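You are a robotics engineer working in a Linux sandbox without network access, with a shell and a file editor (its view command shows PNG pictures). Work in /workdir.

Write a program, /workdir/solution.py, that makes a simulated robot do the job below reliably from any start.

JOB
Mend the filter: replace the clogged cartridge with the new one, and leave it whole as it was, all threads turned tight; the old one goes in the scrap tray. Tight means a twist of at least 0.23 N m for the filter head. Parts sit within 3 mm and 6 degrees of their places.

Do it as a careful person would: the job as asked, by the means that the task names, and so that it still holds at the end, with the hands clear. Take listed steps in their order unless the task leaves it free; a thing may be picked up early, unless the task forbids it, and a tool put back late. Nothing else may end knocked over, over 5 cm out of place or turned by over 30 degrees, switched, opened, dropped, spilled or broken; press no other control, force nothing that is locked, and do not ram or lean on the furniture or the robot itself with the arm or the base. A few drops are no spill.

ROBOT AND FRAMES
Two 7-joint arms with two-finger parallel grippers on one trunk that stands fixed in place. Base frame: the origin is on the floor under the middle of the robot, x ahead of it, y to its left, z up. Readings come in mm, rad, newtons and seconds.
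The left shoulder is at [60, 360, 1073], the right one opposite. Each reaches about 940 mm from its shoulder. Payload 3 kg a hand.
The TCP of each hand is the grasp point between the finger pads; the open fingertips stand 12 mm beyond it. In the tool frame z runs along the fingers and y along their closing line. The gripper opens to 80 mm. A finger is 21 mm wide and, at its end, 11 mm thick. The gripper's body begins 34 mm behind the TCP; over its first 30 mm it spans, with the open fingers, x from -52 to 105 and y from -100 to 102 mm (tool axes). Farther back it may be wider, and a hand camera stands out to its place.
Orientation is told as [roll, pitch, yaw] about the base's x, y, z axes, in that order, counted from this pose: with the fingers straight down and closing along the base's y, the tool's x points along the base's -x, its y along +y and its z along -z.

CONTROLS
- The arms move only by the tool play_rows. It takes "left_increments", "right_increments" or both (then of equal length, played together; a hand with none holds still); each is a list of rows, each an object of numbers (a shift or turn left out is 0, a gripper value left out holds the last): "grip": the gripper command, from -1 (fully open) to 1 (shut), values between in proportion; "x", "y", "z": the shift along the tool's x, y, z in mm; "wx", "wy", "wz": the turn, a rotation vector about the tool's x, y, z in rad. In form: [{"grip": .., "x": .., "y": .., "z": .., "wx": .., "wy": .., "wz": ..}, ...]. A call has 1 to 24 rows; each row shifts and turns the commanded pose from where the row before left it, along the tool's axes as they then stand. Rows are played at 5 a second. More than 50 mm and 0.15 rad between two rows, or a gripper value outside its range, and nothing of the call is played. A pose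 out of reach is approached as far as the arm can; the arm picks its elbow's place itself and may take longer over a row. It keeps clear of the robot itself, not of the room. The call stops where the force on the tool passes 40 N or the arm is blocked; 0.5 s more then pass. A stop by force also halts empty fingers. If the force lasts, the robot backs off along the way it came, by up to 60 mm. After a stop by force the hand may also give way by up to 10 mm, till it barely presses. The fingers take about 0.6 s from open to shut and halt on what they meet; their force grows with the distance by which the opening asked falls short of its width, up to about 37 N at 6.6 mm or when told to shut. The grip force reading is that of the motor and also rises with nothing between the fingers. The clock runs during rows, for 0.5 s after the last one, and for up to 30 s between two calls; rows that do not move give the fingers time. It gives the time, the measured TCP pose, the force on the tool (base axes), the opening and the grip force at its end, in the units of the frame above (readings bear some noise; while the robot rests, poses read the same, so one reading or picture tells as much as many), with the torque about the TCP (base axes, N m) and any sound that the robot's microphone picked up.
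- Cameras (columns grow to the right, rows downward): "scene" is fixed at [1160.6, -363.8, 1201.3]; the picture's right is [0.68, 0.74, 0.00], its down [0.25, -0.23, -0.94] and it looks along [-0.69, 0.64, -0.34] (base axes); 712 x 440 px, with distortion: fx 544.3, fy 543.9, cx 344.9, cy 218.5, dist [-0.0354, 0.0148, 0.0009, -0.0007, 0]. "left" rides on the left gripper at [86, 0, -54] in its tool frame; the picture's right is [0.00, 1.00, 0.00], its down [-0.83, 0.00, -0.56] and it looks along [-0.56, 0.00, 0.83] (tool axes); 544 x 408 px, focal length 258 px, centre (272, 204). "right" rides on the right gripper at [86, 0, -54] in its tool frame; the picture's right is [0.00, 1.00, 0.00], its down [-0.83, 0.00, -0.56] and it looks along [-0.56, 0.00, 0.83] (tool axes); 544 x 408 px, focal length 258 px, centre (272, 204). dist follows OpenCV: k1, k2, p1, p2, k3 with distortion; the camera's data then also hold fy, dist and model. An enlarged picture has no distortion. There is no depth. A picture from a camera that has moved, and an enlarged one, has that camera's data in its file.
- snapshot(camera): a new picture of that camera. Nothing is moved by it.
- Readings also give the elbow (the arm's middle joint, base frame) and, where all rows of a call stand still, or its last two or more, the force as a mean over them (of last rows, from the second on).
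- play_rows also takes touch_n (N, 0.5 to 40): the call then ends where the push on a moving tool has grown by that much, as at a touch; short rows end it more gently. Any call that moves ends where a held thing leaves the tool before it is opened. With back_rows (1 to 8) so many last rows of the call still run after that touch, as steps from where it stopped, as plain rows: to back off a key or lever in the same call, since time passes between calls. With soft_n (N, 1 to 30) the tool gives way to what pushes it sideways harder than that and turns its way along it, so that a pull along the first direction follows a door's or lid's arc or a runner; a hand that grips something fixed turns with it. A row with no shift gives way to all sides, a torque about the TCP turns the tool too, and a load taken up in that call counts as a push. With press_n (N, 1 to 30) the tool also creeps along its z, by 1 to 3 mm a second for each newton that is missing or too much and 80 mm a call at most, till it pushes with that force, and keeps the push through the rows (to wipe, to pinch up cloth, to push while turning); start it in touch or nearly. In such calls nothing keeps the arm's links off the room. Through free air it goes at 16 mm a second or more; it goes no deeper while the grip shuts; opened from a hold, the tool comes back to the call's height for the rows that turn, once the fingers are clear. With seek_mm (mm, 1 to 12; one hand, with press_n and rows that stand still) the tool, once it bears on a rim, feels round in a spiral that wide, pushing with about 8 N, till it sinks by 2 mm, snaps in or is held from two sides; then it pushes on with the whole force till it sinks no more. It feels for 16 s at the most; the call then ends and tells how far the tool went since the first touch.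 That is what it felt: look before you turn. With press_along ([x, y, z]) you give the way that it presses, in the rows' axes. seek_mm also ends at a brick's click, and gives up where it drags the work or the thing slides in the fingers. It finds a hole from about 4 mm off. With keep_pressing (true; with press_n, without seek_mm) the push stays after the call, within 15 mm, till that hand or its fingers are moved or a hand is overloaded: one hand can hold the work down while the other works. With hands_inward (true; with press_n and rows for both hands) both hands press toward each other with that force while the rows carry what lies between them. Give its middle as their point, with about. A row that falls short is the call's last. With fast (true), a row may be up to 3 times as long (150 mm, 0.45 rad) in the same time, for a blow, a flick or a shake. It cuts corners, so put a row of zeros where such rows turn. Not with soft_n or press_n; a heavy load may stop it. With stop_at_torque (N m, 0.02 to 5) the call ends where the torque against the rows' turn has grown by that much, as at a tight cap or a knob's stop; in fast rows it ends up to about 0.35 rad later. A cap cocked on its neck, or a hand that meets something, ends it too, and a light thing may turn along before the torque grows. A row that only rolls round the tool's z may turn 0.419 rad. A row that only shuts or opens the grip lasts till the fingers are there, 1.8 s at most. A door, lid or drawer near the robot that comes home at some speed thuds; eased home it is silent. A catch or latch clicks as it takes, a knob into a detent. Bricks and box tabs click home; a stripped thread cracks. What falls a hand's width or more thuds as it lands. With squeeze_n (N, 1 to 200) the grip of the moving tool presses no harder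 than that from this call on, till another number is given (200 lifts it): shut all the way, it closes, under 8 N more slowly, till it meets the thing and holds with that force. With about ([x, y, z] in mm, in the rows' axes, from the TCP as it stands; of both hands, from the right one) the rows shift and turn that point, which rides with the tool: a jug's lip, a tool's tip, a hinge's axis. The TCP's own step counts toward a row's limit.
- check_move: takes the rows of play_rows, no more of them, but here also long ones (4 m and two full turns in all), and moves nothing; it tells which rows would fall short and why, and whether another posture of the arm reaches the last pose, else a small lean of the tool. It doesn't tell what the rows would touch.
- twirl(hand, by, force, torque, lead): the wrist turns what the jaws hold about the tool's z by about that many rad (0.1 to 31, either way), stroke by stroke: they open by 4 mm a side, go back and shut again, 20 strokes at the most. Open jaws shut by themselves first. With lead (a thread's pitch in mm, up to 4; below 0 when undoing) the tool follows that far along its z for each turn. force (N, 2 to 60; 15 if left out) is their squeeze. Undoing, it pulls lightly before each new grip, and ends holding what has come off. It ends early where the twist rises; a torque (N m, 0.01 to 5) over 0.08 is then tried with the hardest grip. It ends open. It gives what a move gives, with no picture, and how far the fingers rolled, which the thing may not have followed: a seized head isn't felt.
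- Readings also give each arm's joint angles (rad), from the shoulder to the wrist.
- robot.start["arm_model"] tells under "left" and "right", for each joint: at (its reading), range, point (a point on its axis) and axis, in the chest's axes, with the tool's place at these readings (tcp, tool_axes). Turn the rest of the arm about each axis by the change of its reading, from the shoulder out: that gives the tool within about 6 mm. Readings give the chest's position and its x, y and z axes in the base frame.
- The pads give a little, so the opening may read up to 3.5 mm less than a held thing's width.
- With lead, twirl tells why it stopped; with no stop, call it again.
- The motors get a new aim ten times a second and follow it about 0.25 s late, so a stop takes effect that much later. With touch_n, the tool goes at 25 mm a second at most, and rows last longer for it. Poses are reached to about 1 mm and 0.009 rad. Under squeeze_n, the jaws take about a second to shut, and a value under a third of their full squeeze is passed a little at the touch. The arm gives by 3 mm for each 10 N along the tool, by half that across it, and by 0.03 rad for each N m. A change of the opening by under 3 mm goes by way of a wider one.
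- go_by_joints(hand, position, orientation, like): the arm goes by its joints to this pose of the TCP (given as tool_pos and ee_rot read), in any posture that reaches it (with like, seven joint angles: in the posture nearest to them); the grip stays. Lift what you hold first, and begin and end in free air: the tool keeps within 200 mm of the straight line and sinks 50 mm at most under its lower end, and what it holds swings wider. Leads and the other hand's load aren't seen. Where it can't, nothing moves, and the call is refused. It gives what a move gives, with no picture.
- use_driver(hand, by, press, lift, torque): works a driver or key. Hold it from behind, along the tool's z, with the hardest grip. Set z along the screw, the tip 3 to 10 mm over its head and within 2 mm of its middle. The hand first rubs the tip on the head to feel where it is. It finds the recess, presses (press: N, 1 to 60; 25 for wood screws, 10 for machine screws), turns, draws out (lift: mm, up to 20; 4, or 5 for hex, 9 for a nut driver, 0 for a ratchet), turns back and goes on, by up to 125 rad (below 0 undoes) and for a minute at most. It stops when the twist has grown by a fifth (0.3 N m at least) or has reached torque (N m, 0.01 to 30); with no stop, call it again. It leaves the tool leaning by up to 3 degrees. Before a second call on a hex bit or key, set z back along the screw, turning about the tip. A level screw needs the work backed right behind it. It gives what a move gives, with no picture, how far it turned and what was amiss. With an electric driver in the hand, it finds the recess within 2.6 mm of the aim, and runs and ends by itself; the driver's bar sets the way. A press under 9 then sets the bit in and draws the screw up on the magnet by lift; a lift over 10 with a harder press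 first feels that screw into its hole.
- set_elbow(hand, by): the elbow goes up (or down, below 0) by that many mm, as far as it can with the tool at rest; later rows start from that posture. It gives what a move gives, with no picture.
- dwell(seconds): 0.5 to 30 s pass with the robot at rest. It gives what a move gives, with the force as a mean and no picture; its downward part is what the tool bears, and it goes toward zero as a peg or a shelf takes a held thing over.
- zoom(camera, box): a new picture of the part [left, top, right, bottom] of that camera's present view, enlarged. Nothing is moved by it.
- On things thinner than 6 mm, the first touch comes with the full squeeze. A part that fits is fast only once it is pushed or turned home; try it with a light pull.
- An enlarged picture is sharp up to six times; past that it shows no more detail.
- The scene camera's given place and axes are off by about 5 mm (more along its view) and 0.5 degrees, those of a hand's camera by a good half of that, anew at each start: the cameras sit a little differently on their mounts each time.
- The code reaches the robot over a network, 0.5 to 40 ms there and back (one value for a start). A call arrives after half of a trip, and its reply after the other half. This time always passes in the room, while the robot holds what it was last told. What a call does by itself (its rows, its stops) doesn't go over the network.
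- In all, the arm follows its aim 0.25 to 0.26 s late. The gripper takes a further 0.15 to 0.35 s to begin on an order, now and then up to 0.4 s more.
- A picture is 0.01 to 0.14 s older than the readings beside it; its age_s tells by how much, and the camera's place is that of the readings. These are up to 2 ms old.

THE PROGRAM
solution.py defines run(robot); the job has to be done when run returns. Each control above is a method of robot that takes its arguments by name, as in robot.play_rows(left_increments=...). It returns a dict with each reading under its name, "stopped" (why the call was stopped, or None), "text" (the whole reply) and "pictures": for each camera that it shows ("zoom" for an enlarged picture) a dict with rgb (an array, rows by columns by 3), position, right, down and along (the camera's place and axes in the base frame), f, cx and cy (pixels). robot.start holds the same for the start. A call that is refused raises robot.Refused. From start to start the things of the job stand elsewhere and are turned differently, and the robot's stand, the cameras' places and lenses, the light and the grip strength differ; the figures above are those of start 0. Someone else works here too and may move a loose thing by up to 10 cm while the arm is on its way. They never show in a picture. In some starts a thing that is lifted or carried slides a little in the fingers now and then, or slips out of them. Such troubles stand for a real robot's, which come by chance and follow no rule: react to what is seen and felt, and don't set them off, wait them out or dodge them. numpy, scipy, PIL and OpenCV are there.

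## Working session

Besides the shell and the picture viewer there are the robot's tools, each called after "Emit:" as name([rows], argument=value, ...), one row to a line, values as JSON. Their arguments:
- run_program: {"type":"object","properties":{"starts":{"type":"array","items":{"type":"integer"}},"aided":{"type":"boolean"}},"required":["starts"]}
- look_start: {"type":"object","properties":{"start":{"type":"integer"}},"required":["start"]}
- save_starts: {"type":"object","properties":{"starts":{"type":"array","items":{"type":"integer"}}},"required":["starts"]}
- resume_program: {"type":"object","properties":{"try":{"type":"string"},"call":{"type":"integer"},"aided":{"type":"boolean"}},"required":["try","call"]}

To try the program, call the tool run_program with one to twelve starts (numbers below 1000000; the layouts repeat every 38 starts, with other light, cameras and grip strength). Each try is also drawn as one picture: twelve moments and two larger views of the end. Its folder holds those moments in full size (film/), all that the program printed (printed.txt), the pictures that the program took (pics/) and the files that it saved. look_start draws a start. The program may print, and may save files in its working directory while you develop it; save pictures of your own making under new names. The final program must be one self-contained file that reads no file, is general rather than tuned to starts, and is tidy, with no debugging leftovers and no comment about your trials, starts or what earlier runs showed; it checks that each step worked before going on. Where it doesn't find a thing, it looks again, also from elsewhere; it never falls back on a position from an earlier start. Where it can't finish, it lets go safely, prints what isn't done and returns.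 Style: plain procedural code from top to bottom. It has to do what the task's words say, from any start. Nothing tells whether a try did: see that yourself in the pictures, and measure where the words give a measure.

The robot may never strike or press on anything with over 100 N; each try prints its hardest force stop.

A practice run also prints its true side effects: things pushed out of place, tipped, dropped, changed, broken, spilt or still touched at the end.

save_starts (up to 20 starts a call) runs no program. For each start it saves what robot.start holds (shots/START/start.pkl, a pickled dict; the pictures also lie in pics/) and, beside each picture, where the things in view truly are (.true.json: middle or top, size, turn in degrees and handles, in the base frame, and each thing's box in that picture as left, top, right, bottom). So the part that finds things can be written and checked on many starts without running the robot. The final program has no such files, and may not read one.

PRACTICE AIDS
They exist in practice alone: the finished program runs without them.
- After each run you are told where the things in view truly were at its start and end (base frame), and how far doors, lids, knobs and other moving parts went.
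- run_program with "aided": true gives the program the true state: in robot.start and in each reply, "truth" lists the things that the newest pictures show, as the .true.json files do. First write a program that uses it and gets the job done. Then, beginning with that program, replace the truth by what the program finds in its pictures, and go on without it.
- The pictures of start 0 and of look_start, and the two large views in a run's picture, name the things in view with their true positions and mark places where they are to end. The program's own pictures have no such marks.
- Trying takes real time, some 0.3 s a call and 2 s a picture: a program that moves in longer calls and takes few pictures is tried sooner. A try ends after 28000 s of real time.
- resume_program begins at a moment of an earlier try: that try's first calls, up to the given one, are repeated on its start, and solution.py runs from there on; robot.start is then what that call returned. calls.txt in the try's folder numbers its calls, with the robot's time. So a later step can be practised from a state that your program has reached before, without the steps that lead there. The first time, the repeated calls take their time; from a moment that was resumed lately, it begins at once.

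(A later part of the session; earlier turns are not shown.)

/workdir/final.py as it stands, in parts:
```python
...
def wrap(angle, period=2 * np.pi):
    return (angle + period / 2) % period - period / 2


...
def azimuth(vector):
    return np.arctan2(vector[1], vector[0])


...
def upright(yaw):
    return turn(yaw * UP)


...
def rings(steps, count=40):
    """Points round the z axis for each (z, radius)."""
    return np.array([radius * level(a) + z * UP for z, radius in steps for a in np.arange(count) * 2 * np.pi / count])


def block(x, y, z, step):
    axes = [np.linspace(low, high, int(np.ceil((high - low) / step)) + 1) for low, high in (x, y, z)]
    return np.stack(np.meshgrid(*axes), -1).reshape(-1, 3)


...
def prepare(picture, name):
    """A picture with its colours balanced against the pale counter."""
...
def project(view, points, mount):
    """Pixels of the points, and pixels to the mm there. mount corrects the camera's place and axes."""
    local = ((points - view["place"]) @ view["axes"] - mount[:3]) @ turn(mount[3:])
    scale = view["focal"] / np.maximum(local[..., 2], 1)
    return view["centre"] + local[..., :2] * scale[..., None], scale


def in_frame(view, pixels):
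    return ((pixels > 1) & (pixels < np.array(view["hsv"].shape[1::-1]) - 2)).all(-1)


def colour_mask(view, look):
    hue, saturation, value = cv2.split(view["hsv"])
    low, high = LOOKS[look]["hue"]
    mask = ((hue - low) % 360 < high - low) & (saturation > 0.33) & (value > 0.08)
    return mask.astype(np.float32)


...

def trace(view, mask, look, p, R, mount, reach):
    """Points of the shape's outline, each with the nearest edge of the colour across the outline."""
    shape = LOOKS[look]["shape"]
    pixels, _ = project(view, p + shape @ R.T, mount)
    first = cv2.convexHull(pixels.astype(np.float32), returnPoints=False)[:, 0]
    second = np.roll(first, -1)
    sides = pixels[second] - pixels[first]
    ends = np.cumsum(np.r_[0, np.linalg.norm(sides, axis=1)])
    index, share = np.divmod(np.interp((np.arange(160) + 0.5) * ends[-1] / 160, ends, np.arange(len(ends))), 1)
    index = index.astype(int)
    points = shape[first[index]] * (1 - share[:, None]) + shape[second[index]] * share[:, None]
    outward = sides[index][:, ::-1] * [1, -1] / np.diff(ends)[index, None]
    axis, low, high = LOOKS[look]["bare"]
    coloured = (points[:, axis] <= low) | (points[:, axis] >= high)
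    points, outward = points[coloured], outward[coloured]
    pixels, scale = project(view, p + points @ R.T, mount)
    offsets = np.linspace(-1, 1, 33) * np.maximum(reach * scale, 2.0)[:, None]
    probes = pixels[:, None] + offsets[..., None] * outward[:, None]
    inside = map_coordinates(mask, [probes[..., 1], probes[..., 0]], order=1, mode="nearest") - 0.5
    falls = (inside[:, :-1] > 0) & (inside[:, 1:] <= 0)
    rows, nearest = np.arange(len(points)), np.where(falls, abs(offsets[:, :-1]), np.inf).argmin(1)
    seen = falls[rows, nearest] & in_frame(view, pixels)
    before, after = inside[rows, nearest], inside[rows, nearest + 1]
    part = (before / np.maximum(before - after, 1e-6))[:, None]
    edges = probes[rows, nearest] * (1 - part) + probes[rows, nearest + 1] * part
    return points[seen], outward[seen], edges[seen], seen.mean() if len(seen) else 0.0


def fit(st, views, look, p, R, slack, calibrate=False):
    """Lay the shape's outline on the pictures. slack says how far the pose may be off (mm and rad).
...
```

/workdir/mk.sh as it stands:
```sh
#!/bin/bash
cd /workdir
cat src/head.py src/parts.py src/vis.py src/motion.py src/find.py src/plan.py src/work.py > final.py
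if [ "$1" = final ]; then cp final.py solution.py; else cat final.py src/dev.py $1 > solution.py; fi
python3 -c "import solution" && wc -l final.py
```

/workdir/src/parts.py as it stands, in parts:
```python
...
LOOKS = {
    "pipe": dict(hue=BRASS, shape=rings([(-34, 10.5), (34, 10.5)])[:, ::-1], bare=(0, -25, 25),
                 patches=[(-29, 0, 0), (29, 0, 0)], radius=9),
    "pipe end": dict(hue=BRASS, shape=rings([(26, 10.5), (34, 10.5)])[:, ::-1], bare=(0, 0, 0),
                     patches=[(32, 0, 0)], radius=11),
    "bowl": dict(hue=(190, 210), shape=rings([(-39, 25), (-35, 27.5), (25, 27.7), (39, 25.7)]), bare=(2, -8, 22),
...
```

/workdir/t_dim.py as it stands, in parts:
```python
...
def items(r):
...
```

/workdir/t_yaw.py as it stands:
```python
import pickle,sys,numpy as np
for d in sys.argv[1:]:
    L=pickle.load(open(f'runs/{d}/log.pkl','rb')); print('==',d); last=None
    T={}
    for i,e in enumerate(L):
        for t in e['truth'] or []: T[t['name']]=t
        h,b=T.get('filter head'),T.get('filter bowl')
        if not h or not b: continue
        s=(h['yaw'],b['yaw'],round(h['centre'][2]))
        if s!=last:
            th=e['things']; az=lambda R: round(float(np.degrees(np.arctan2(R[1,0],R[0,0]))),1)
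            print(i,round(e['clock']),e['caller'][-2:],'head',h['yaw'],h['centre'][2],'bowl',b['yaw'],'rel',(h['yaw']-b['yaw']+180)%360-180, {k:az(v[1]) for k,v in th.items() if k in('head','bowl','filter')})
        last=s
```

```bash
cd /workdir && cut -c1-230 runs/034_start119/out.txt | sed -n '110,140p'; echo; grep -n -B8 -A22 '!!' runs/034_start120/out.txt | cut -c1-250; python3 t_yaw.py 034 2>&1 | tail -14
```

```text
 757.5   locate #[82] bowl [682.6  88.8 818.9] err [-0.4  9.8 -0.1] tilt 0/0 <<<< [0.28, 0.32, 0.04] 
 757.5   route to [681.8  88.6 911.6] n 7 z [46, 46, 46] 
 759.6   slide #83 head [748.2  57.3 947.8] err [-0.8 -0.6 -0.2] dyaw 1.2 tilt 0/0 True True [ 0.1  0.3 -0.1] [ 0.6  1.7 -0. ] 
 759.6   locate #[83] bowl [684.4  88.  818.9] err [ 1.4  9.  -0.1] tilt 0/0 <<<< [0.28, 0.31, 0.03] 
 759.6   route to [683.5  87.8 911.6] n 7 z [46, 46, 46] 
 763.0   slide #84 head [684.9  87.4 954.5] err [-0.1  0.3  0.5] dyaw 1.3 tilt 0/0 True True [ 0.8  0.4 -0.1] [0.8 1.3 0.3] 
 763.0   locate #[84] bowl [682.5  79.5 818.9] err [-0.5  0.5 -0.1] tilt 0/0 [0.43] 
 769.9   release r [681.6  78.9 911.5] yaw 0.20 lean 0.00 w 67.4 ['head [682.5  79.1 908.8]']
 773.7   locate #[85] head [682.3  78.2 909.3] err [-0.7 -0.7  0.3] dyaw -1.0 tilt 0/0 [0.94] 
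 773.7  clamp head
 789.3   locate #[86] head [683.5  79.5 907.2] err [ 0.4  0.7 -1.8] dyaw 0.1 tilt 1/0 [0.76] 
 798.4   locate #[88] head [683.5  80.  907.2] err [ 0.4  1.2 -1.8] dyaw 0.0 tilt 1/0 [0.82] 
 809.5  clamp r [680.9  79.2 823.9] yaw 0.00 lean 1.43 w 55.2 elbows 472 
 809.5  tighten_thread turned -4.5 z 908.7
 826.5   seek l [683.5  77.6 911. ] yaw -1.38 lean 0.01 w 23.7 turned -4.4
 964.3   STOP stopped in row 20 (left hand): the torque grew by the amount asked; the commanded pose is now the measured one
 964.3   twist -1.60 True T -0.12 turned 14.9 z 901.5 
 980.4   nip_up True T 0.38 turned -1.2 
 980.4  tighten_thread True elbows 444 torque 0.38 z 901.2 turned -1.2 
 980.4  release l [683.2  78.4 903.5] yaw -1.32 lean 0.00 w 23.8 ['head [683.   79.1 901.2]']
 991.2  shift filter back_home
1004.2   locate #[89] filter [684.8  79.6 900.9] err [ 1.8  0.6 -0.1] dyaw 1.5 tilt 0/0 [0.74] 
1013.9   seize filter l [683.8  79.4 903.8] yaw -1.28 lean 0.01 w 24.1 dz 0.6 
1013.9   route to [730.1 135.2 903.2] n 7 z [17, 17, 17] 
1017.1   slide #92 filter [729.8 135.  917.1] err [-0.1 -0.   0.1] dyaw -0.6 tilt 0/0 True True [-0.1 -0.4  0.2] [-0.1  0.4  1. ] 
1020.5   release l [730.4 136.1 903.8] yaw -1.28 lean 0.01 w 24.1 ['filter [730.4 136.  901.5]']
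1024.6   locate #[93] filter [731.6 136.5 900.9] err [ 0.6  1.5 -0.1] dyaw 0.6 tilt 0/0 [0.84] 
1024.6  look_over 
1031.2   locate #[94] tray [758.8 -77.2 792.4] err [-1.2 -0.2  0.4] dyaw -0.1 tilt 0/0 [0.99] 
1032.6   locate #[95] old [758.6 -75.9 833.9] err [-0.4  0.1 -0.1] tilt 0/0 [1.0] 
1039.3   locate #[96] filter [731.7 135.4 900.9] err [ 0.7  0.5 -0.1] dyaw 0.5 tilt 0/0 [0.77] 

43- 379.4   route to [583.1 188.5 874.4] n 12 z [11, 11, 97, 97] 
44- 385.8   slide #32 new [580.7 186.9 934.6] err [-1.3  0.9 -0.4] tilt 0/0 True True [ 0.2 -0.  -0.1] [-0.   0.8 -0. ] 
45- 385.8   locate #[32] bowl [580.6 189.5 818.8] err [-0.4  0.5 -0.2] tilt 0/0 [0.54] 
46- 395.4   release l [583.6 189.6 874.4] yaw -0.40 lean 0.01 w 40.7 ['new [582.2 190.  834.8]']
47- 399.6   locate #[33] new [582.8 189.5 834.8] err [-0.2  0.5 -0.2] tilt 0/0 [0.97] 
48- 399.6   locate #[33] bowl [580.8 189.6 818.8] err [-1.2  0.6 -0.2] tilt 0/0 [0.63] 
49- 399.6  shift head on_the_bowl
50- 407.2   locate #[34] head NOT FOUND [0.17, 0.46, 0.46, 0.48, 0.46, 0.12, 0.21] 
51: 407.2   !! shift Trouble("the filter head isn't where it was")
52- 407.2  AT l [764.5   1.  912.2] yaw -1.50 lean 0.00 w 79.9 #35 bowl [582.0, 189.0, 819.0] y-131.0 t0 | new [583.0, 189.0, 835.0] y106.0 t0 | head [750.0, 62.0, 814.0] y-93.0 t0 | tray [643.0, 61.0, 792.0] y106.0 t0 | old [642.0, 59.0, 834.0] y-12
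53- 407.2  let_go 
54- 411.9  look_over 
55- 414.5   locate #[37] head NOT FOUND [0.43] 
56- 418.0   locate #[37, 38] head [748.7  62.5 835.8] err [-1.3  0.5 -0.2] dyaw 0.5 tilt 0/0 [0.29, 0.8, 0.8, 0.79, 0.48, 0.24, 0.24, 0.12, 0.12, 0.07, 0.07, 0.14, 0.1, 0.18, 0.22, 0.21, 0.23, 0.24, 0.18, 0.28, 0.15, 0.17] [5s]
57- 426.5   locate #[39] tray [641.2  61.8 792.3] err [-1.8  0.8  0.3] dyaw 0.0 tilt 0/0 [0.91] 
58- 428.4   locate #[40] new [582.9 189.3 834.8] err [-0.1  0.3 -0.2] tilt 0/0 [1.0] 
59- 429.8   locate #[41] bowl [581.7 189.1 818.8] err [-0.3  0.1 -0.2] tilt 0/0 [0.48] 
60- 431.8   locate #[42] old [642.2  59.5 833.8] err [ 0.2  0.5 -0.2] tilt 0/0 [1.0] 
61- 431.8  shift head on_the_bowl
62- 445.4   locate #[43] head [749.7  61.4 835.8] err [-0.3 -0.6 -0.2] dyaw -1.2 tilt 0/0 [0.69] 
63- 457.1   seize head r [750.   62.7 837.7] yaw 3.07 lean 0.24 w 67.6 dz -0.1 
64- 457.1   route to [581.9 189.  910.7] n 18 z [-55, -32, -21, -21, 46, 46] 
65- 466.6   slide #46 head [580.7 190.1 953.5] err [-0.1 -0.1 -0.5] dyaw -0.7 tilt 0/0 True True [-0.   0.2 -0.6] [ 0.9  0.7 -0.4] 
66- 466.6   locate #[46] bowl NOT FOUND [0.2, 0.22] 
67- 474.8   release r [581.4 188.  910.6] yaw 2.36 lean 0.25 w 67.6 ['head [581.2 188.2 908.7]']
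68- 479.1   locate #[48] head [581.2 186.9 910.5] err [ 0.3 -1.   1.5] dyaw 1.0 tilt 0/0 [0.82] 
69- 479.1  clamp head
70- 496.0   locate #[49] head [580.8 187.  909.1] err [-0.2 -1.   0.1] dyaw 0.0 tilt 0/0 [0.84] 
71- 505.2   locate #[51] head [581.1 186.  908.9] err [ 0.1 -1.  -0.1] dyaw -0.6 tilt 0/0 [0.85] 
72- 514.3  clamp l [577.7 186.6 824.3] yaw 0.00 lean 1.43 w 54.5 elbows 360 
73- 514.3  tighten_thread turned -3.0 z 908.8
Traceback (most recent call last):
  File "/workdir/t_yaw.py", line 3, in <module>
    L=pickle.load(open(f'runs/{d}/log.pkl','rb')); print('==',d); last=None
                  ~~~~^^^^^^^^^^^^^^^^^^^^^^^^^^
FileNotFoundError: [Errno 2] No such file or directory: 'runs/034/log.pkl'
```

```bash
cd /workdir && ./mk.sh final && grep -n -i -E 'truth|open\(|pickle|debug|dprint|start [0-9]|trial' solution.py; grep -n 'print(' solution.py; md5sum solution.py; cp solution.py final_v1.py
```

```text
1436 final.py
1425:            print("Trouble:", trouble)
1430:        print("Not done:", text)
1436:        print("The hands are not parked:", trouble)
70216ef85cd69607b9a0506b85cf65de  solution.py
```

Emit:
run_program(starts=[1000,1001,1002,1003,1004,1005,1006,1007,1008,1009,1010,1011])

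```text
start 1000: the program ran to its end; ended at 672 s after 352 calls; force stops 0; side effects: none; picture: runs/035_start1000/film.png
truly, at the start (base frame, mm): filter bowl middle [609.0, 274.0, 819.0], turned -93.0 degrees; new cartridge middle [742.0, 325.0, 830.0], turned 116.0 degrees; filter head middle [609.0, 274.0, 879.0], turned -93.0 degrees; tray top [744.0, 139.0, 784.0], turned 63.0 degrees; scrap tray middle [744.0, 139.0, 792.0], turned 63.0 degrees
truly, at the end (base frame, mm): filter bowl middle [609.0, 275.0, 819.0], turned -93.0 degrees; filter head middle [609.0, 275.0, 879.0], turned -94.0 degrees; clogged cartridge middle [741.0, 138.0, 834.0], turned -90.0 degrees; tray top [744.0, 139.0, 784.0], turned 63.0 degrees
truly, parts that move: right upper drawer slides from 0 (shut) to 410 (open) mm: 0 at the start, 0 to 0 on the way, 0 at the end; counter cupboard door turns from 0 (shut) to 105 (open) degrees: 0 at the start, 0 to 0 on the way, 0 at the end

start 1001: the program ran to its end; ended at 775 s after 405 calls; force stops 0; side effects: none; picture: runs/035_start1001/film.png
truly, at the start (base frame, mm): filter bowl middle [692.0, -81.0, 819.0], turned -116.0 degrees; new cartridge middle [715.0, 98.0, 830.0], turned -40.0 degrees; filter head middle [692.0, -81.0, 879.0], turned -116.0 degrees; tray top [832.0, -115.0, 784.0], turned 126.0 degrees
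truly, at the end (base frame, mm): filter bowl middle [692.0, -82.0, 819.0], turned -117.0 degrees; new cartridge middle [691.0, -82.0, 835.0], turned -39.0 degrees; filter head middle [692.0, -82.0, 879.0], turned -116.0 degrees; clogged cartridge middle [833.0, -115.0, 834.0], turned -113.0 degrees; tray top [832.0, -115.0, 784.0], turned 126.0 degrees
truly, parts that move: counter cupboard door turns from 0 (shut) to 105 (open) degrees: 0 at the start, 0 to 0 on the way, 0 at the end; right upper drawer slides from 0 (shut) to 410 (open) mm: 0 at the start, 0 to 0 on the way, 0 at the end
Trouble: a part slipped out of the fingers

start 1002: the program ran to its end; ended at 675 s after 351 calls; force stops 0; side effects: none; picture: runs/035_start1002/film.png
truly, at the start (base frame, mm): filter bowl middle [715.0, 68.0, 819.0], turned -101.0 degrees; new cartridge middle [808.0, 58.0, 830.0], turned 13.0 degrees; filter head middle [715.0, 68.0, 879.0], turned -101.0 degrees; tray top [710.0, -65.0, 784.0], turned 0.0 degrees; scrap tray middle [710.0, -65.0, 792.0], turned 0.0 degrees
truly, at the end (base frame, mm): filter bowl middle [715.0, 67.0, 819.0], turned -101.0 degrees; filter head middle [715.0, 67.0, 879.0], turned -100.0 degrees; clogged cartridge middle [710.0, -65.0, 834.0], turned -113.0 degrees; tray top [710.0, -65.0, 784.0], turned 0.0 degrees
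truly, parts that move: counter cupboard door turns from 0 (shut) to 105 (open) degrees: 0 at the start, 0 to 0 on the way, 0 at the end; right upper drawer slides from 0 (shut) to 410 (open) mm: 0 at the start, 0 to 0 on the way, 0 at the end

start 1003: the program ran to its end; ended at 667 s after 350 calls; force stops 0; side effects: none; picture: runs/035_start1003/film.png
truly, at the start (base frame, mm): filter bowl middle [668.0, 30.0, 819.0], turned -25.0 degrees; new cartridge middle [772.0, -46.0, 830.0], turned -42.0 degrees; filter head middle [668.0, 30.0, 879.0], turned -25.0 degrees; tray top [710.0, -165.0, 784.0], turned 0.0 degrees; scrap tray middle [710.0, -165.0, 792.0], turned 0.0 degrees
truly, at the end (base frame, mm): filter bowl middle [669.0, 29.0, 819.0], turned -25.0 degrees; filter head middle [669.0, 29.0, 879.0], turned -25.0 degrees; clogged cartridge middle [709.0, -167.0, 834.0], turned -21.0 degrees; tray top [710.0, -165.0, 784.0], turned 0.0 degrees
truly, parts that move: counter cupboard door turns from 0 (shut) to 105 (open) degrees: 0 at the start, 0 to 0 on the way, 0 at the end; right upper drawer slides from 0 (shut) to 410 (open) mm: 0 at the start, 0 to 0 on the way, 0 at the end

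start 1004: the program ran to its end; ended at 665 s after 357 calls; force stops 0; side effects: none; picture: runs/035_start1004/film.png
truly, at the start (base frame, mm): filter bowl middle [641.0, 243.0, 819.0], turned -57.0 degrees; new cartridge middle [728.0, 307.0, 830.0], turned 141.0 degrees; filter head middle [641.0, 243.0, 879.0], turned -57.0 degrees; tray top [722.0, 105.0, 784.0], turned -101.0 degrees; scrap tray middle [722.0, 105.0, 792.0], turned -101.0 degrees
truly, at the end (base frame, mm): filter bowl middle [641.0, 243.0, 819.0], turned -58.0 degrees; filter head middle [641.0, 243.0, 879.0], turned -57.0 degrees; clogged cartridge middle [720.0, 106.0, 834.0], turned -45.0 degrees; tray top [722.0, 105.0, 784.0], turned -100.0 degrees
truly, parts that move: right upper drawer slides from 0 (shut) to 410 (open) mm: 0 at the start, 0 to 0 on the way, 0 at the end; counter cupboard door turns from 0 (shut) to 105 (open) degrees: 0 at the start, 0 to 0 on the way, 0 at the end

start 1005: the program ran to its end; ended at 736 s after 383 calls; force stops 0; side effects: none; picture: runs/035_start1005/film.png
truly, at the start (base frame, mm): filter bowl middle [636.0, 136.0, 819.0], turned -112.0 degrees; new cartridge middle [767.0, 183.0, 830.0], turned 35.0 degrees; filter head middle [636.0, 136.0, 879.0], turned -112.0 degrees; tray top [660.0, -65.0, 784.0], turned 0.0 degrees; scrap tray middle [660.0, -65.0, 792.0], turned 0.0 degrees
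truly, at the end (base frame, mm): filter bowl middle [639.0, 135.0, 819.0], turned -111.0 degrees; filter head middle [639.0, 135.0, 879.0], turned -112.0 degrees; clogged cartridge middle [661.0, -66.0, 834.0], turned -104.0 degrees; tray top [660.0, -65.0, 784.0], turned 0.0 degrees
truly, parts that move: counter cupboard door turns from 0 (shut) to 105 (open) degrees: 0 at the start, 0 to 0 on the way, 0 at the end; right upper drawer slides from 0 (shut) to 410 (open) mm: 0 at the start, 0 to 0 on the way, 0 at the end
Trouble: the filter head isn't felt where it was seen

start 1006: the program ran to its end; ended at 689 s after 358 calls; force stops 0; side effects: none; picture: runs/035_start1006/film.png
truly, at the start (base frame, mm): filter bowl middle [740.0, 115.0, 819.0], turned -90.0 degrees; new cartridge middle [662.0, 16.0, 830.0], turned -96.0 degrees; filter head middle [740.0, 115.0, 879.0], turned -90.0 degrees; tray top [710.0, -165.0, 784.0], turned 0.0 degrees; scrap tray middle [710.0, -165.0, 792.0], turned 0.0 degrees; lid middle [930.0, 300.0, 828.0], turned -90.0 degrees; body butter jar middle [930.0, 300.0, 805.0], turned -90.0 degrees
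truly, at the end (base frame, mm): filter bowl middle [741.0, 115.0, 819.0], turned -91.0 degrees; filter head middle [741.0, 115.0, 879.0], turned -91.0 degrees; clogged cartridge middle [708.0, -167.0, 834.0], turned -95.0 degrees; tray top [710.0, -165.0, 784.0], turned 0.0 degrees
truly, parts that move: right upper drawer slides from 0 (shut) to 410 (open) mm: 0 at the start, 0 to 0 on the way, 0 at the end; counter cupboard door turns from 0 (shut) to 105 (open) degrees: 0 at the start, 0 to 0 on the way, 0 at the end

start 1007: the program ran to its end; ended at 716 s after 369 calls; force stops 0; side effects: none; picture: runs/035_start1007/film.png
truly, at the start (base frame, mm): filter bowl middle [750.0, 257.0, 819.0], turned -72.0 degrees; new cartridge middle [663.0, 303.0, 830.0], turned 3.0 degrees; filter head middle [750.0, 257.0, 879.0], turned -72.0 degrees; tray top [710.0, -15.0, 784.0], turned 0.0 degrees; scrap tray middle [710.0, -15.0, 792.0], turned 0.0 degrees
truly, at the end (base frame, mm): filter bowl middle [750.0, 256.0, 819.0], turned -69.0 degrees; filter head middle [750.0, 256.0, 879.0], turned -72.0 degrees; clogged cartridge middle [712.0, -18.0, 834.0], turned -68.0 degrees; tray top [710.0, -15.0, 784.0], turned 0.0 degrees
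truly, parts that move: right upper drawer slides from 0 (shut) to 410 (open) mm: 0 at the start, 0 to 0 on the way, 0 at the end; counter cupboard door turns from 0 (shut) to 105 (open) degrees: 0 at the start, 0 to 0 on the way, 0 at the end

start 1008: the program ran to its end; ended at 719 s after 378 calls; force stops 0; side effects: none; picture: runs/035_start1008/film.png
truly, at the start (base frame, mm): filter bowl middle [789.0, 53.0, 819.0], turned -71.0 degrees; new cartridge middle [743.0, 198.0, 830.0], turned 39.0 degrees; filter head middle [789.0, 53.0, 879.0], turned -71.0 degrees; tray top [652.0, 1.0, 784.0], turned -167.0 degrees; scrap tray middle [652.0, 1.0, 792.0], turned -167.0 degrees
truly, at the end (base frame, mm): filter bowl middle [789.0, 54.0, 819.0], turned -68.0 degrees; filter head middle [789.0, 54.0, 879.0], turned -71.0 degrees; clogged cartridge middle [652.0, 1.0, 834.0], turned -23.0 degrees; tray top [652.0, 1.0, 784.0], turned -167.0 degrees
truly, parts that move: right upper drawer slides from 0 (shut) to 410 (open) mm: 0 at the start, 0 to 0 on the way, 0 at the end; counter cupboard door turns from 0 (shut) to 105 (open) degrees: 0 at the start, 0 to 0 on the way, 0 at the end
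Trouble: the filter head isn't felt where it was seen

start 1009: the program ran to its end; ended at 657 s after 333 calls; force stops 0; side effects: none; picture: runs/035_start1009/film.png
truly, at the start (base frame, mm): filter bowl middle [709.0, -8.0, 819.0], turned -13.0 degrees; new cartridge middle [595.0, 68.0, 830.0], turned 24.0 degrees; filter head middle [709.0, -8.0, 879.0], turned -13.0 degrees; tray top [610.0, -165.0, 784.0], turned 0.0 degrees; lid middle [830.0, 300.0, 828.0], turned -90.0 degrees; body butter jar middle [830.0, 300.0, 805.0], turned -90.0 degrees; scrap tray middle [610.0, -165.0, 792.0], turned 0.0 degrees; hairbrush middle [910.0, 179.0, 800.0], turned 172.0 degrees; toothbrush middle [890.0, 410.0, 788.0], turned 8.0 degrees; sponge middle [830.0, 520.0, 796.0]; right upper drawer middle [664.0, 350.0, 633.0], slid to 0.0 (shut 0.0, open 410.0); cotton bud box lid middle [1025.0, 310.0, 821.0], turned 0.0 degrees
truly, at the end (base frame, mm): filter bowl middle [709.0, -7.0, 819.0], turned -14.0 degrees; new cartridge middle [709.0, -7.0, 835.0], turned 23.0 degrees; filter head middle [709.0, -7.0, 879.0], turned -13.0 degrees; clogged cartridge middle [608.0, -165.0, 834.0], turned -22.0 degrees; tray top [610.0, -165.0, 784.0], turned 0.0 degrees; scrap tray middle [610.0, -165.0, 792.0], turned 0.0 degrees
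truly, parts that move: right upper drawer slides from 0 (shut) to 410 (open) mm: 0 at the start, 0 to 0 on the way, 0 at the end; counter cupboard door turns from 0 (shut) to 105 (open) degrees: 0 at the start, 0 to 0 on the way, 0 at the end

start 1010: the program ran to its end; ended at 690 s after 363 calls; force stops 0; side effects: none; picture: runs/035_start1010/film.png
truly, at the start (base frame, mm): filter bowl middle [712.0, 133.0, 819.0], turned -91.0 degrees; new cartridge middle [886.0, 141.0, 830.0], turned -40.0 degrees; filter head middle [712.0, 133.0, 879.0], turned -91.0 degrees; tray top [807.0, -61.0, 784.0], turned -95.0 degrees; scrap tray middle [807.0, -61.0, 792.0], turned -95.0 degrees
truly, at the end (base frame, mm): filter bowl middle [712.0, 133.0, 819.0], turned -93.0 degrees; filter head middle [712.0, 133.0, 879.0], turned -91.0 degrees; clogged cartridge middle [805.0, -61.0, 834.0], turned -90.0 degrees; tray top [807.0, -61.0, 784.0], turned -95.0 degrees
truly, parts that move: right upper drawer slides from 0 (shut) to 410 (open) mm: 0 at the start, 0 to 0 on the way, 0 at the end; counter cupboard door turns from 0 (shut) to 105 (open) degrees: 0 at the start, 0 to 0 on the way, 0 at the end

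start 1011: the program ran to its end; ended at 623 s after 235 calls; force stops 0; side effects: none; picture: runs/035_start1011/film.png
truly, at the start (base frame, mm): filter bowl middle [671.0, 260.0, 819.0], turned -88.0 degrees; new cartridge middle [811.0, 108.0, 830.0], turned 114.0 degrees; filter head middle [671.0, 260.0, 879.0], turned -88.0 degrees; tray top [682.0, 53.0, 784.0], turned -148.0 degrees; scrap tray middle [682.0, 53.0, 792.0], turned -148.0 degrees
truly, at the end (base frame, mm): filter bowl middle [630.0, 149.0, 819.0], turned -89.0 degrees; new cartridge middle [811.0, 108.0, 830.0], turned 114.0 degrees; filter head middle [630.0, 149.0, 879.0], turned -89.0 degrees; tray top [682.0, 53.0, 784.0], turned -148.0 degrees
truly, parts that move: right upper drawer slides from 0 (shut) to 410 (open) mm: 0 at the start, 0 to 0 on the way, 0 at the end; counter cupboard door turns from 0 (shut) to 105 (open) degrees: 0 at the start, 0 to 0 on the way, 0 at the end
Trouble: the filter isn't where it was
Trouble: the filter isn't where it was
Trouble: the filter isn't where it was
Trouble: the filter isn't where it was
Trouble: the filter isn't where it was
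Trouble: the filter is nowhere to be seen
Trouble: the filter is nowhere to be seen
Trouble: the filter isn't where it was
Not done: the cartridge is not replaced
```

```bash
cd /workdir && ls runs/035_start1011 runs/035_start1011/pics | tr '\n' ' ' | cut -c1-2500; echo; grep -n -E 'snapshot|go_by' runs/035_start1011/calls.txt | cut -c1-110 | sed -n '8,30p'
```

```text
runs/035_start1011: calls.txt film film.png pics printed.txt solution.py  runs/035_start1011/pics: 000_left.json 000_left.png 000_right.json 000_right.png 000_scene.json 000_scene.png 005_left.json 005_left.png 008_left.json 008_left.png 010_left.json 010_left.png 021_left.json 021_left.png 023_left.json 023_left.png 026_left.json 026_left.png 028_left.json 028_left.png 031_left.json 031_left.png 034_scene.json 034_scene.png 039_left.json 039_left.png 040_scene.json 040_scene.png 048_left.json 048_left.png 051_left.json 051_left.png 059_left.json 059_left.png 063_right.json 063_right.png 066_right.json 066_right.png 068_right.json 068_right.png 079_right.json 079_right.png 090_left.json 090_left.png 092_left.json 092_left.png 094_left.json 094_left.png 102_right.json 102_right.png 113_left.json 113_left.png 115_left.json 115_left.png 117_left.json 117_left.png 126_right.json 126_right.png 136_left.json 136_left.png 138_left.json 138_left.png 141_left.json 141_left.png 149_right.json 149_right.png 159_left.json 159_left.png 161_left.json 161_left.png 163_left.json 163_left.png 166_left.json 166_left.png 168_left.json 168_left.png 176_right.json 176_right.png 186_left.json 186_left.png 188_left.json 188_left.png 190_left.json 190_left.png 192_left.json 192_left.png 196_left.json 196_left.png 199_right.json 199_right.png 202_right.json 202_right.png 205_right.json 205_right.png 208_right.json 208_right.png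 212_left.json 212_left.png 214_left.json 214_left.png 220_left.json 220_left.png 222_left.json 222_left.png 224_left.json 224_left.png 226_left.json 226_left.png 230_left.json 230_left.png 233_right.json 233_right.png 235_right.json 235_right.png 238_right.json 238_right.png 241_right.json 241_right.png 245_left.json 245_left.png 247_left.json 247_left.png 253_left.json 253_left.png 255_left.json 255_left.png 257_left.json 257_left.png 259_left.json 259_left.png 261_left.json 261_left.png 269_right.json 269_right.png 

24:24 54.8 s snapshot
26:26 60.0 s snapshot
30:30 65.5 s snapshot
31:31 65.7 s snapshot
38:38 75.0 s snapshot
40:40 78.9 s snapshot
47:47 87.7 s snapshot
50:50 95.2 s snapshot
52:52 99.5 s snapshot
54:54 103.7 s snapshot
57:57 121.2 s go_by_joints
58:58 124.2 s go_by_joints
62:62 128.8 s snapshot
69:69 143.9 s go_by_joints
71:71 147.1 s snapshot
73:73 148.9 s snapshot
75:75 151.0 s snapshot
77:77 159.7 s go_by_joints
78:78 162.6 s go_by_joints
82:82 167.3 s snapshot
89:89 182.5 s go_by_joints
91:91 185.7 s snapshot
93:93 187.4 s snapshot
```

View /workdir/runs/035_start1011/film.png

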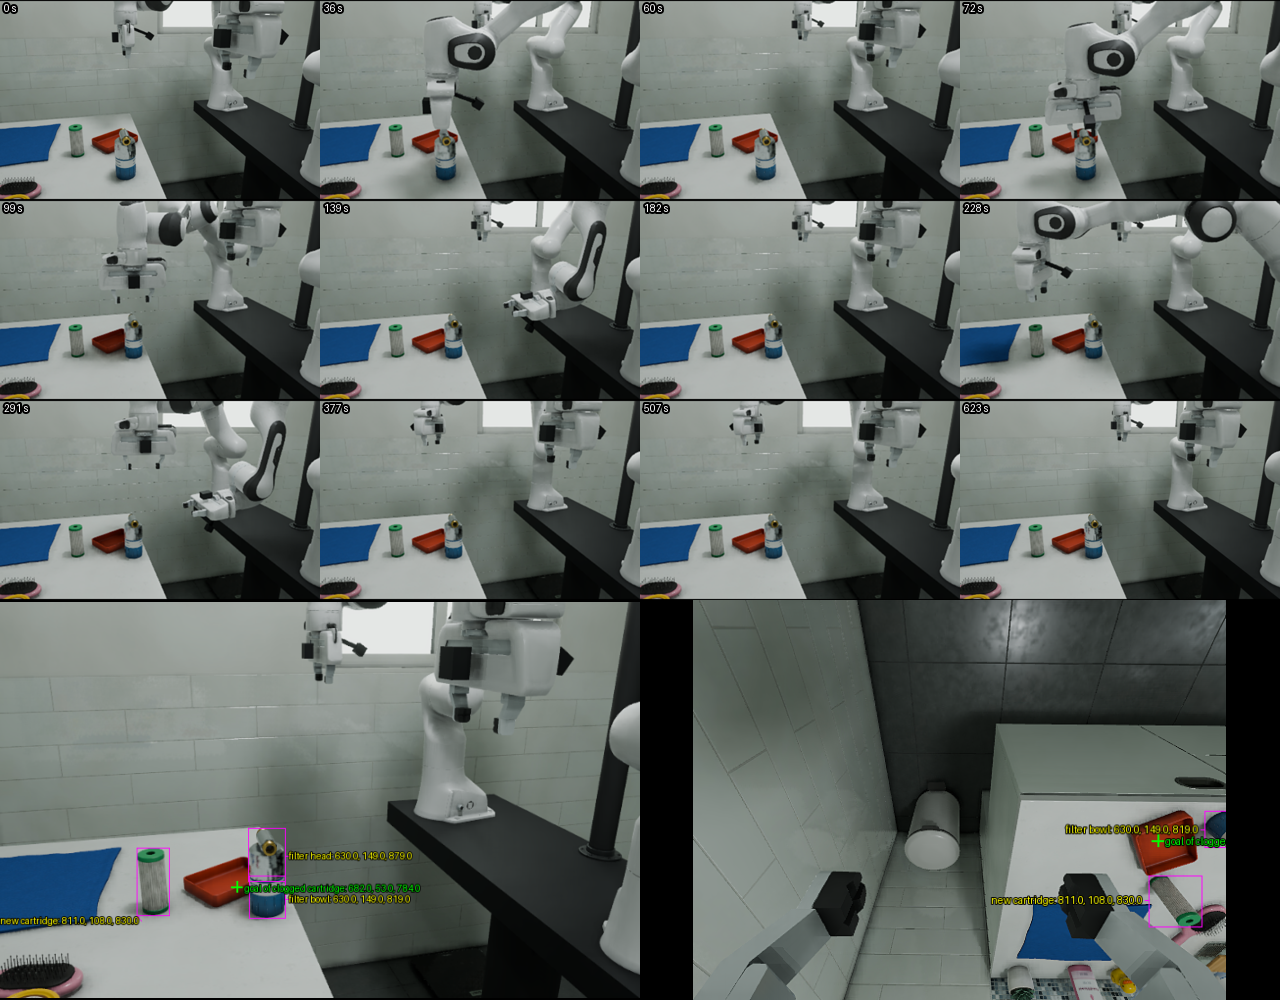

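```bash
cd /workdir && cat > t_pic.py <<'E'
import sys, json, numpy as np, cv2
from PIL import Image
import final as F
def load(d, n):
    j = json.load(open(f'runs/{d}/pics/{n}.json')); j['rgb'] = np.array(Image.open(f'runs/{d}/pics/{n}.png').convert('RGB'))
    return j, F.prepare(j, n.split('_')[1])
if __name__ == '__main__':
    d = sys.argv[1]; p = np.array(list(map(float, sys.argv[2].split(',')))); yaw = np.radians(float(sys.argv[3]))
    st = dict(mount={k: np.zeros(6) for k in ('left', 'right', 'scene')}); tiles = []
    for n in sys.argv[4:]:
        j, v = load(d, n)
        q, Q, s = F.fit(st, [v], 'pipe', p, F.upright(yaw), [10, 10, 0.1, .005, .005, .2])
        px, sc = F.project(v, p[None], np.zeros(6)); c = px[0].astype(int); r = int(55 * sc[0])
        m = F.colour_mask(v, 'pipe')
        crop = lambda im: cv2.resize(cv2.getRectSubPix(im, (2 * r, 2 * r), (float(c[0]), float(c[1]))), (300, 300), interpolation=cv2.INTER_NEAREST)
        tiles.append(np.vstack([crop(j['rgb']), crop(np.repeat((m * 255).astype(np.uint8)[..., None], 3, 2))]))
        ends = F.project(v, p + np.array([[29, 0, 9], [-29, 0, 9]]) @ F.upright(yaw).T, np.zeros(6))[0].astype(int)
        print(n, q.round(1), round(s, 2), [np.median(v['hsv'][y-2:y+3, x-2:x+3].reshape(-1, 3), 0).round(2) for x, y in ends])
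    Image.fromarray(np.hstack(tiles)).save('v/a.png')
E
python3 t_pic.py 035_start1011 630,149,901 -89 059_left 063_right 079_right 102_right 090_left
```

```text
059_left [632.6 152.3 901. ] 0.69 [array([44.81,  0.73,  0.45], dtype=float32), array([41.72,  0.68,  0.6 ], dtype=float32)]
063_right [630.4 150.  901. ] 0.55 [array([42.88,  0.53,  0.92], dtype=float32), array([44.26,  0.78,  0.51], dtype=float32)]
079_right [629.2 147.3 901. ] 0.42 [array([45.58,  0.75,  0.58], dtype=float32), array([44.76,  0.81,  0.41], dtype=float32)]
102_right [628.1 157.5 901. ] 0.36 [array([44.89,  0.76,  0.59], dtype=float32), array([44.35,  0.78,  0.44], dtype=float32)]
090_left [628.1 159.  901. ] 0.33 [array([26.35,  0.74,  0.23], dtype=float32), array([1.7292e+02, 8.0000e-02, 4.6000e-01], dtype=float32)]
```

View /workdir/v/a.png

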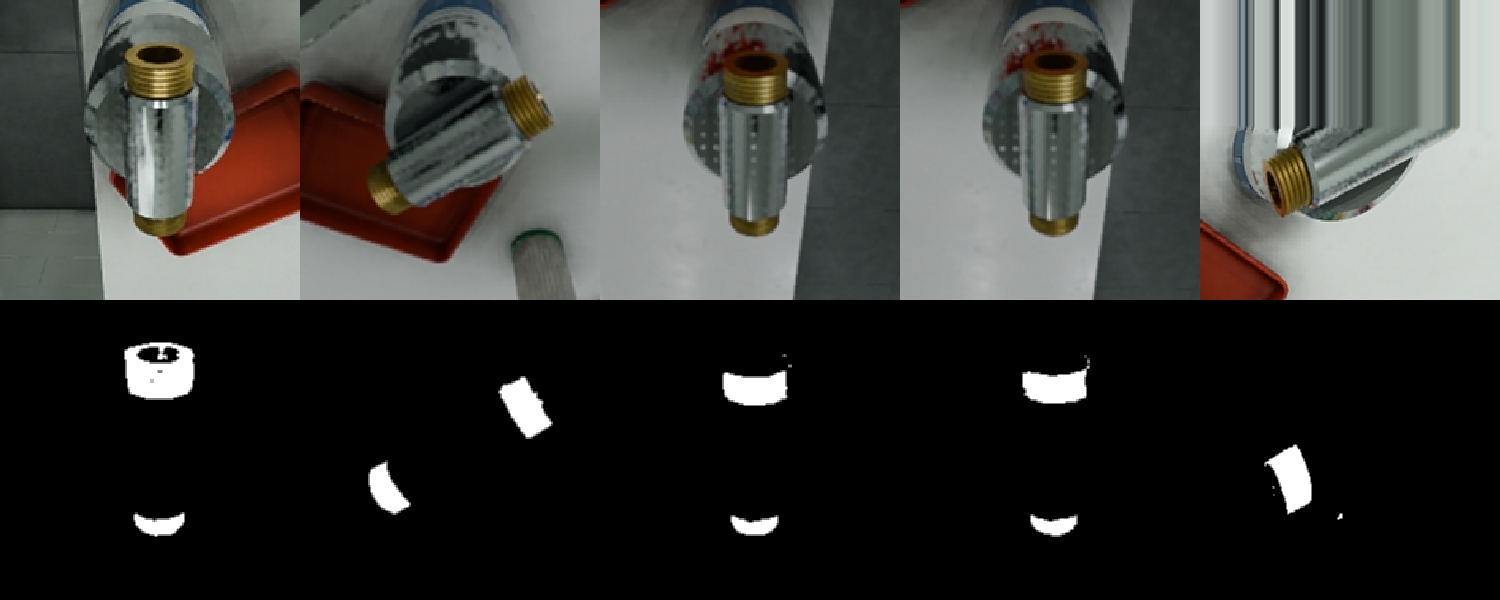

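```bash
cd /workdir && nproc && ls -d runs/0{2,3}*_start* | sed 's/_start.*//' | sort | uniq -c | tr '\n' ' '; python3 - <<'E'
import pickle, collections
L=pickle.load(open('runs/034_start114/log.pkl','rb'))
print(collections.Counter(tuple(e['caller']) for e in L))
print([t for t in L[8]['truth'] if t['name']=='filter head'])
print({k:(v if k!='rgb' else v.shape) for k,v in L[8]['pic'].items()}.keys())
E
sed -n '1,3p' runs/035_start1005/calls.txt; awk '{print $1,$2,$4}' runs/035_start1005/calls.txt | grep -E 'snapshot|go_by' | tr '\n' ';' | sed 's/snapshot/s/g' | cut -c1-900
```

```text
2
      4 runs/020       8 runs/021       1 runs/022       1 runs/023       1 runs/024       1 runs/025       1 runs/026       1 runs/027       1 runs/028       1 runs/029      12 runs/030      12 runs/031      12 runs/032      12 runs/033      12 runs/034      12 runs/035 Counter({('advance', 'shift', 'put'): 16, ('advance', 'shift', 'hover'): 10, ('advance', 'unscrew', 'put'): 4, ('survey', 'calibrate', 'look_from'): 3, ('advance', 'calibrate', 'look_from'): 3, ('look_over', 'find', 'look_from'): 3, ('run', 'survey', 'look_from'): 2, ('survey', 'find', 'look_from'): 2, ('unscrew', 'clamp', 'hover'): 2, ('screw_on', 'clamp', 'hover'): 2, ('run', 'run', 'survey'): 1, ('advance', 'unscrew', 'clamp'): 1, ('advance', 'screw_on', 'clamp'): 1})
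[{'name': 'filter head', 'centre': [656.0, 282.0, 879.0], 'size': [68.0, 58.0, 68.0], 'yaw': -55.0, 'tilt': 0, 'foot_top_z': [845.0, 913.0]}]
dict_keys(['position', 'right', 'down', 'along', 'f', 'cx', 'cy', 'age_s', 'rgb'])
1 3.6 s play_rows
2 6.0 s play_rows
3 8.9 s play_rows
4 8.9 s;6 12.9 s;8 17.1 s;15 42.1 s;17 43.6 s;19 47.4 s;21 49.9 s;23 53.7 s;27 60.3 s;28 60.4 s;38 73.1 s;40 76.3 s;46 83.7 s;49 91.3 s;51 95.3 s;53 99.5 s;56 116.8 go_by_joints;57 118.6 go_by_joints;61 123.8 s;62 124.0 s;67 131.8 s;138 261.2 s;141 268.9 s;148 277.9 s;151 291.9 go_by_joints;155 297.2 s;156 297.4 s;163 307.4 s;166 317.8 s;175 330.5 s;180 338.1 s;181 338.3 s;189 349.9 s;192 358.9 s;200 373.7 s;205 381.6 s;206 381.8 s;216 399.5 s;218 403.0 s;221 414.5 s;224 420.6 s;226 421.9 s;229 427.9 s;234 438.2 s;235 438.4 s;242 448.6 s;245 457.7 s;260 477.4 s;262 486.6 go_by_joints;263 488.4 go_by_joints;266 492.5 s;267 492.7 s;273 501.9 s;354 693.0 go_by_joints;358 698.1 s;359 698.3 s;366 707.5 s;368 710.9 s;374 718.5 s;377 725.7 s;379 727.0 s;382 733.0 s;
```

```bash
cd /workdir && cat > t_pipe.py <<'E'
import sys, glob, pickle, importlib, numpy as np, cv2
from multiprocessing import Pool
def views_of(F, d):
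    for n, e in enumerate(pickle.load(open(d + '/log.pkl', 'rb'))):
        t = next((t for t in e['truth'] or [] if t['name'] == 'filter head'), None)
        if not t or t['tilt'] > 1 or e['bare'] is None or {'head', 'filter'} & set(e['held']): continue
        if e['camera'] != 'scene' and not e['mount'][e['camera']].any(): continue
        v = F.prepare(dict(e['pic'], rgb=cv2.imdecode(e['pic']['rgb'], 1)[:, :, ::-1]), e['camera'])
        p, R = np.array(t['centre'], float) + [0, 0, 22], F.upright(np.radians(t['yaw']))
        if F.in_frame(v, F.project(v, p + F.block((-36, 36), (-12, 12), (-12, 12), 80) @ R.T, e['mount'][e['camera']])[0]).all():
            yield n, e, v, p, R
def work(d):
    out = []; Fs = [importlib.import_module(m) for m in MODS]; F = Fs[0]; rng = np.random.default_rng(0)
    for n, e, v, p, R in views_of(F, d):
        st = dict(mount=e['mount']); p0 = p + np.r_[rng.normal(0, 2, 2), 0]; R0 = F.upright(rng.normal(0, .04)) @ R
        row = dict(d=d[5:], n=n, cam=e['camera'], caller=e['caller'][-2:], dist=np.linalg.norm(v['place'] - p))
        for m, G in zip(MODS, Fs):
            q, Q, s = G.fit(st, [v], 'pipe', p0, R0, [10, 10, .1, .005, .005, .2])
            away = (p - v['place']) * [1, 1, 0]; away /= np.linalg.norm(away)
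            row[m] = (s, np.linalg.norm((q - p)[:2]), np.degrees(F.wrap(F.azimuth(Q[:, 0]) - F.azimuth(R[:, 0]), np.pi)), (q - p) @ away)
        out.append(row)
    return out
MODS = sys.argv[2:]
if __name__ == '__main__':
    ds = sorted(d for r in sys.argv[1].split(',') for d in glob.glob(f'runs/{r}_start*'))
    rows = sum(Pool(2).map(work, ds), []); pickle.dump(rows, open('pipe_rows.pkl', 'wb'))
    groups = {'hover': lambda r: r['cam'] != 'scene' and r['dist'] < 230 and r['caller'][-1] in ('hover', 'put', 'clamp'), 'look': lambda r: r['cam'] != 'scene' and r['caller'][-1] == 'look_from',
              'far': lambda r: r['cam'] != 'scene' and r['dist'] >= 230 and r['caller'][-1] != 'look_from', 'scene': lambda r: r['cam'] == 'scene'}
    for g, f in groups.items():
        for m in MODS:
            a = np.array([r[m] for r in rows if f(r)])
            print(f'{g:6}{m:10} n {len(a)} share', np.percentile(a[:, 0], [0, 1, 5, 25, 50]).round(2), 'err', np.percentile(a[:, 1], [50, 90, 99, 100]).round(1), 'yaw', np.percentile(abs(a[:, 2]), [50, 90, 99]).round(1), 'away', np.median(a[:, 3]).round(2))
E
cat > mkvar.py <<'E'
import sys
s = open('final_v1.py').read()
name, x0, r = sys.argv[1], sys.argv[2], sys.argv[3]
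a = s.index('def trace('); b = s.index('    pixels, scale = project(view, p + points @ R.T, mount)\n    offsets')
s = s[:a] + f'''def outline(view, shape, p, R, mount, count):
    pixels, _ = project(view, p + shape @ R.T, mount)
    first = cv2.convexHull(pixels.astype(np.float32), returnPoints=False)[:, 0]
    second = np.roll(first, -1)
    sides = pixels[second] - pixels[first]
    ends = np.cumsum(np.r_[0, np.linalg.norm(sides, axis=1)])
    index, share = np.divmod(np.interp((np.arange(count) + 0.5) * ends[-1] / count, ends, np.arange(len(ends))), 1)
    index = index.astype(int)
    points = shape[first[index]] * (1 - share[:, None]) + shape[second[index]] * share[:, None]
    return points, sides[index][:, ::-1] * [1, -1] / np.diff(ends)[index, None]

BANDS = [rings([(s * {x0}, {r}), (s * 34, {r})])[:, ::-1] for s in (-1, 1)]
def trace(view, mask, look, p, R, mount, reach):
    if look == "pipe":
        eye = (view["place"] - p) @ R[:, 0]
        points, outward = np.hstack([outline(view, band, p, R, mount, 80) for band in BANDS])
        coloured = abs(points[:, 0] - np.repeat([np.clip(eye, b[:, 0].min(), b[:, 0].max()) for b in BANDS], 80)) > 0.01
    else:
        points, outward = outline(view, LOOKS[look]["shape"], p, R, mount, 160)
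        axis, low, high = LOOKS[look]["bare"]
        coloured = (points[:, axis] <= low) | (points[:, axis] >= high)
    points, outward = points[coloured], outward[coloured]
''' .replace('points, outward = np.hstack([outline(view, band, p, R, mount, 80) for band in BANDS])', 'points, outward = map(np.vstack, zip(*[outline(view, band, p, R, mount, 80) for band in BANDS]))') + s[b:]
open(name + '.py', 'w').write(s)
E
python3 mkvar.py va 26 10.5; python3 mkvar.py vb 25 10.5; python3 mkvar.py vc 24 10.5; time python3 t_pipe.py 034 final_v1 va vb vc
```

```text
hover final_v1   n 158 share [0.06 0.17 0.59 0.79 0.84] err [ 1.2  2.2  6.5 15.9] yaw [0.4 1.3 5.9] away -0.59
hover va         n 158 share [0.08 0.15 0.61 0.72 0.82] err [1.3 2.5 6.6 9.6] yaw [0.6 1.6 6.9] away 0.79
hover vb         n 158 share [0.07 0.14 0.63 0.8  0.84] err [ 1.   2.1  6.2 11.2] yaw [0.5 1.5 6.9] away -0.01
hover vc         n 158 share [0.08 0.14 0.59 0.79 0.82] err [ 1.1  2.2  5.7 10.7] yaw [0.4 1.1 7.3] away -0.67
look  final_v1   n 32 share [0.42 0.42 0.55 0.72 0.8 ] err [1.4 2.8 6.2 6.5] yaw [1.4 3.5 4.3] away 0.27
look  va         n 32 share [0.46 0.46 0.51 0.72 0.83] err [1.4 2.6 6.1 6.5] yaw [ 1.5  3.6 14.7] away 0.39
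look  vb         n 32 share [0.46 0.47 0.58 0.78 0.85] err [1.2 2.2 4.9 5.2] yaw [ 1.5  2.6 13.6] away -0.07
look  vc         n 32 share [0.45 0.45 0.53 0.76 0.82] err [1.3 2.7 4.4 4.5] yaw [ 1.   2.  13.3] away -0.31
far   final_v1   n 33 share [0.   0.05 0.18 0.49 0.63] err [ 1.3  4.4 15.4 15.9] yaw [ 1.9  2.8 17.3] away 0.44
far   va         n 33 share [0.   0.07 0.23 0.43 0.66] err [ 2.1  6.9 13.3 15.9] yaw [2.1 3.  7.8] away 1.97
far   vb         n 33 share [0.   0.07 0.23 0.45 0.7 ] err [ 1.6  6.  13.8 17. ] yaw [1.6 2.3 6.9] away 1.05
far   vc         n 33 share [0.   0.08 0.24 0.46 0.69] err [1.7 3.8 7.4 8. ] yaw [0.9 1.8 2.5] away 0.3
scene final_v1   n 97 share [0.   0.17 0.38 0.64 0.72] err [ 3.7  7.3 11.1 13.5] yaw [ 3.8  8.  14.1] away 0.57
scene va         n 97 share [0.   0.34 0.44 0.65 0.76] err [2.9 5.3 7.3 8. ] yaw [ 3.8  8.9 13.8] away 0.34
scene vb         n 97 share [0.   0.32 0.43 0.65 0.75] err [3.3 5.8 6.5 7.3] yaw [ 2.9  8.2 12.6] away -0.29
scene vc         n 97 share [0.   0.32 0.44 0.66 0.73] err [3.2 6.2 6.9 7.7] yaw [ 1.9  5.5 11.1] away -1.01
real	1m5.667s
user	2m5.669s
sys	0m0.639s
```

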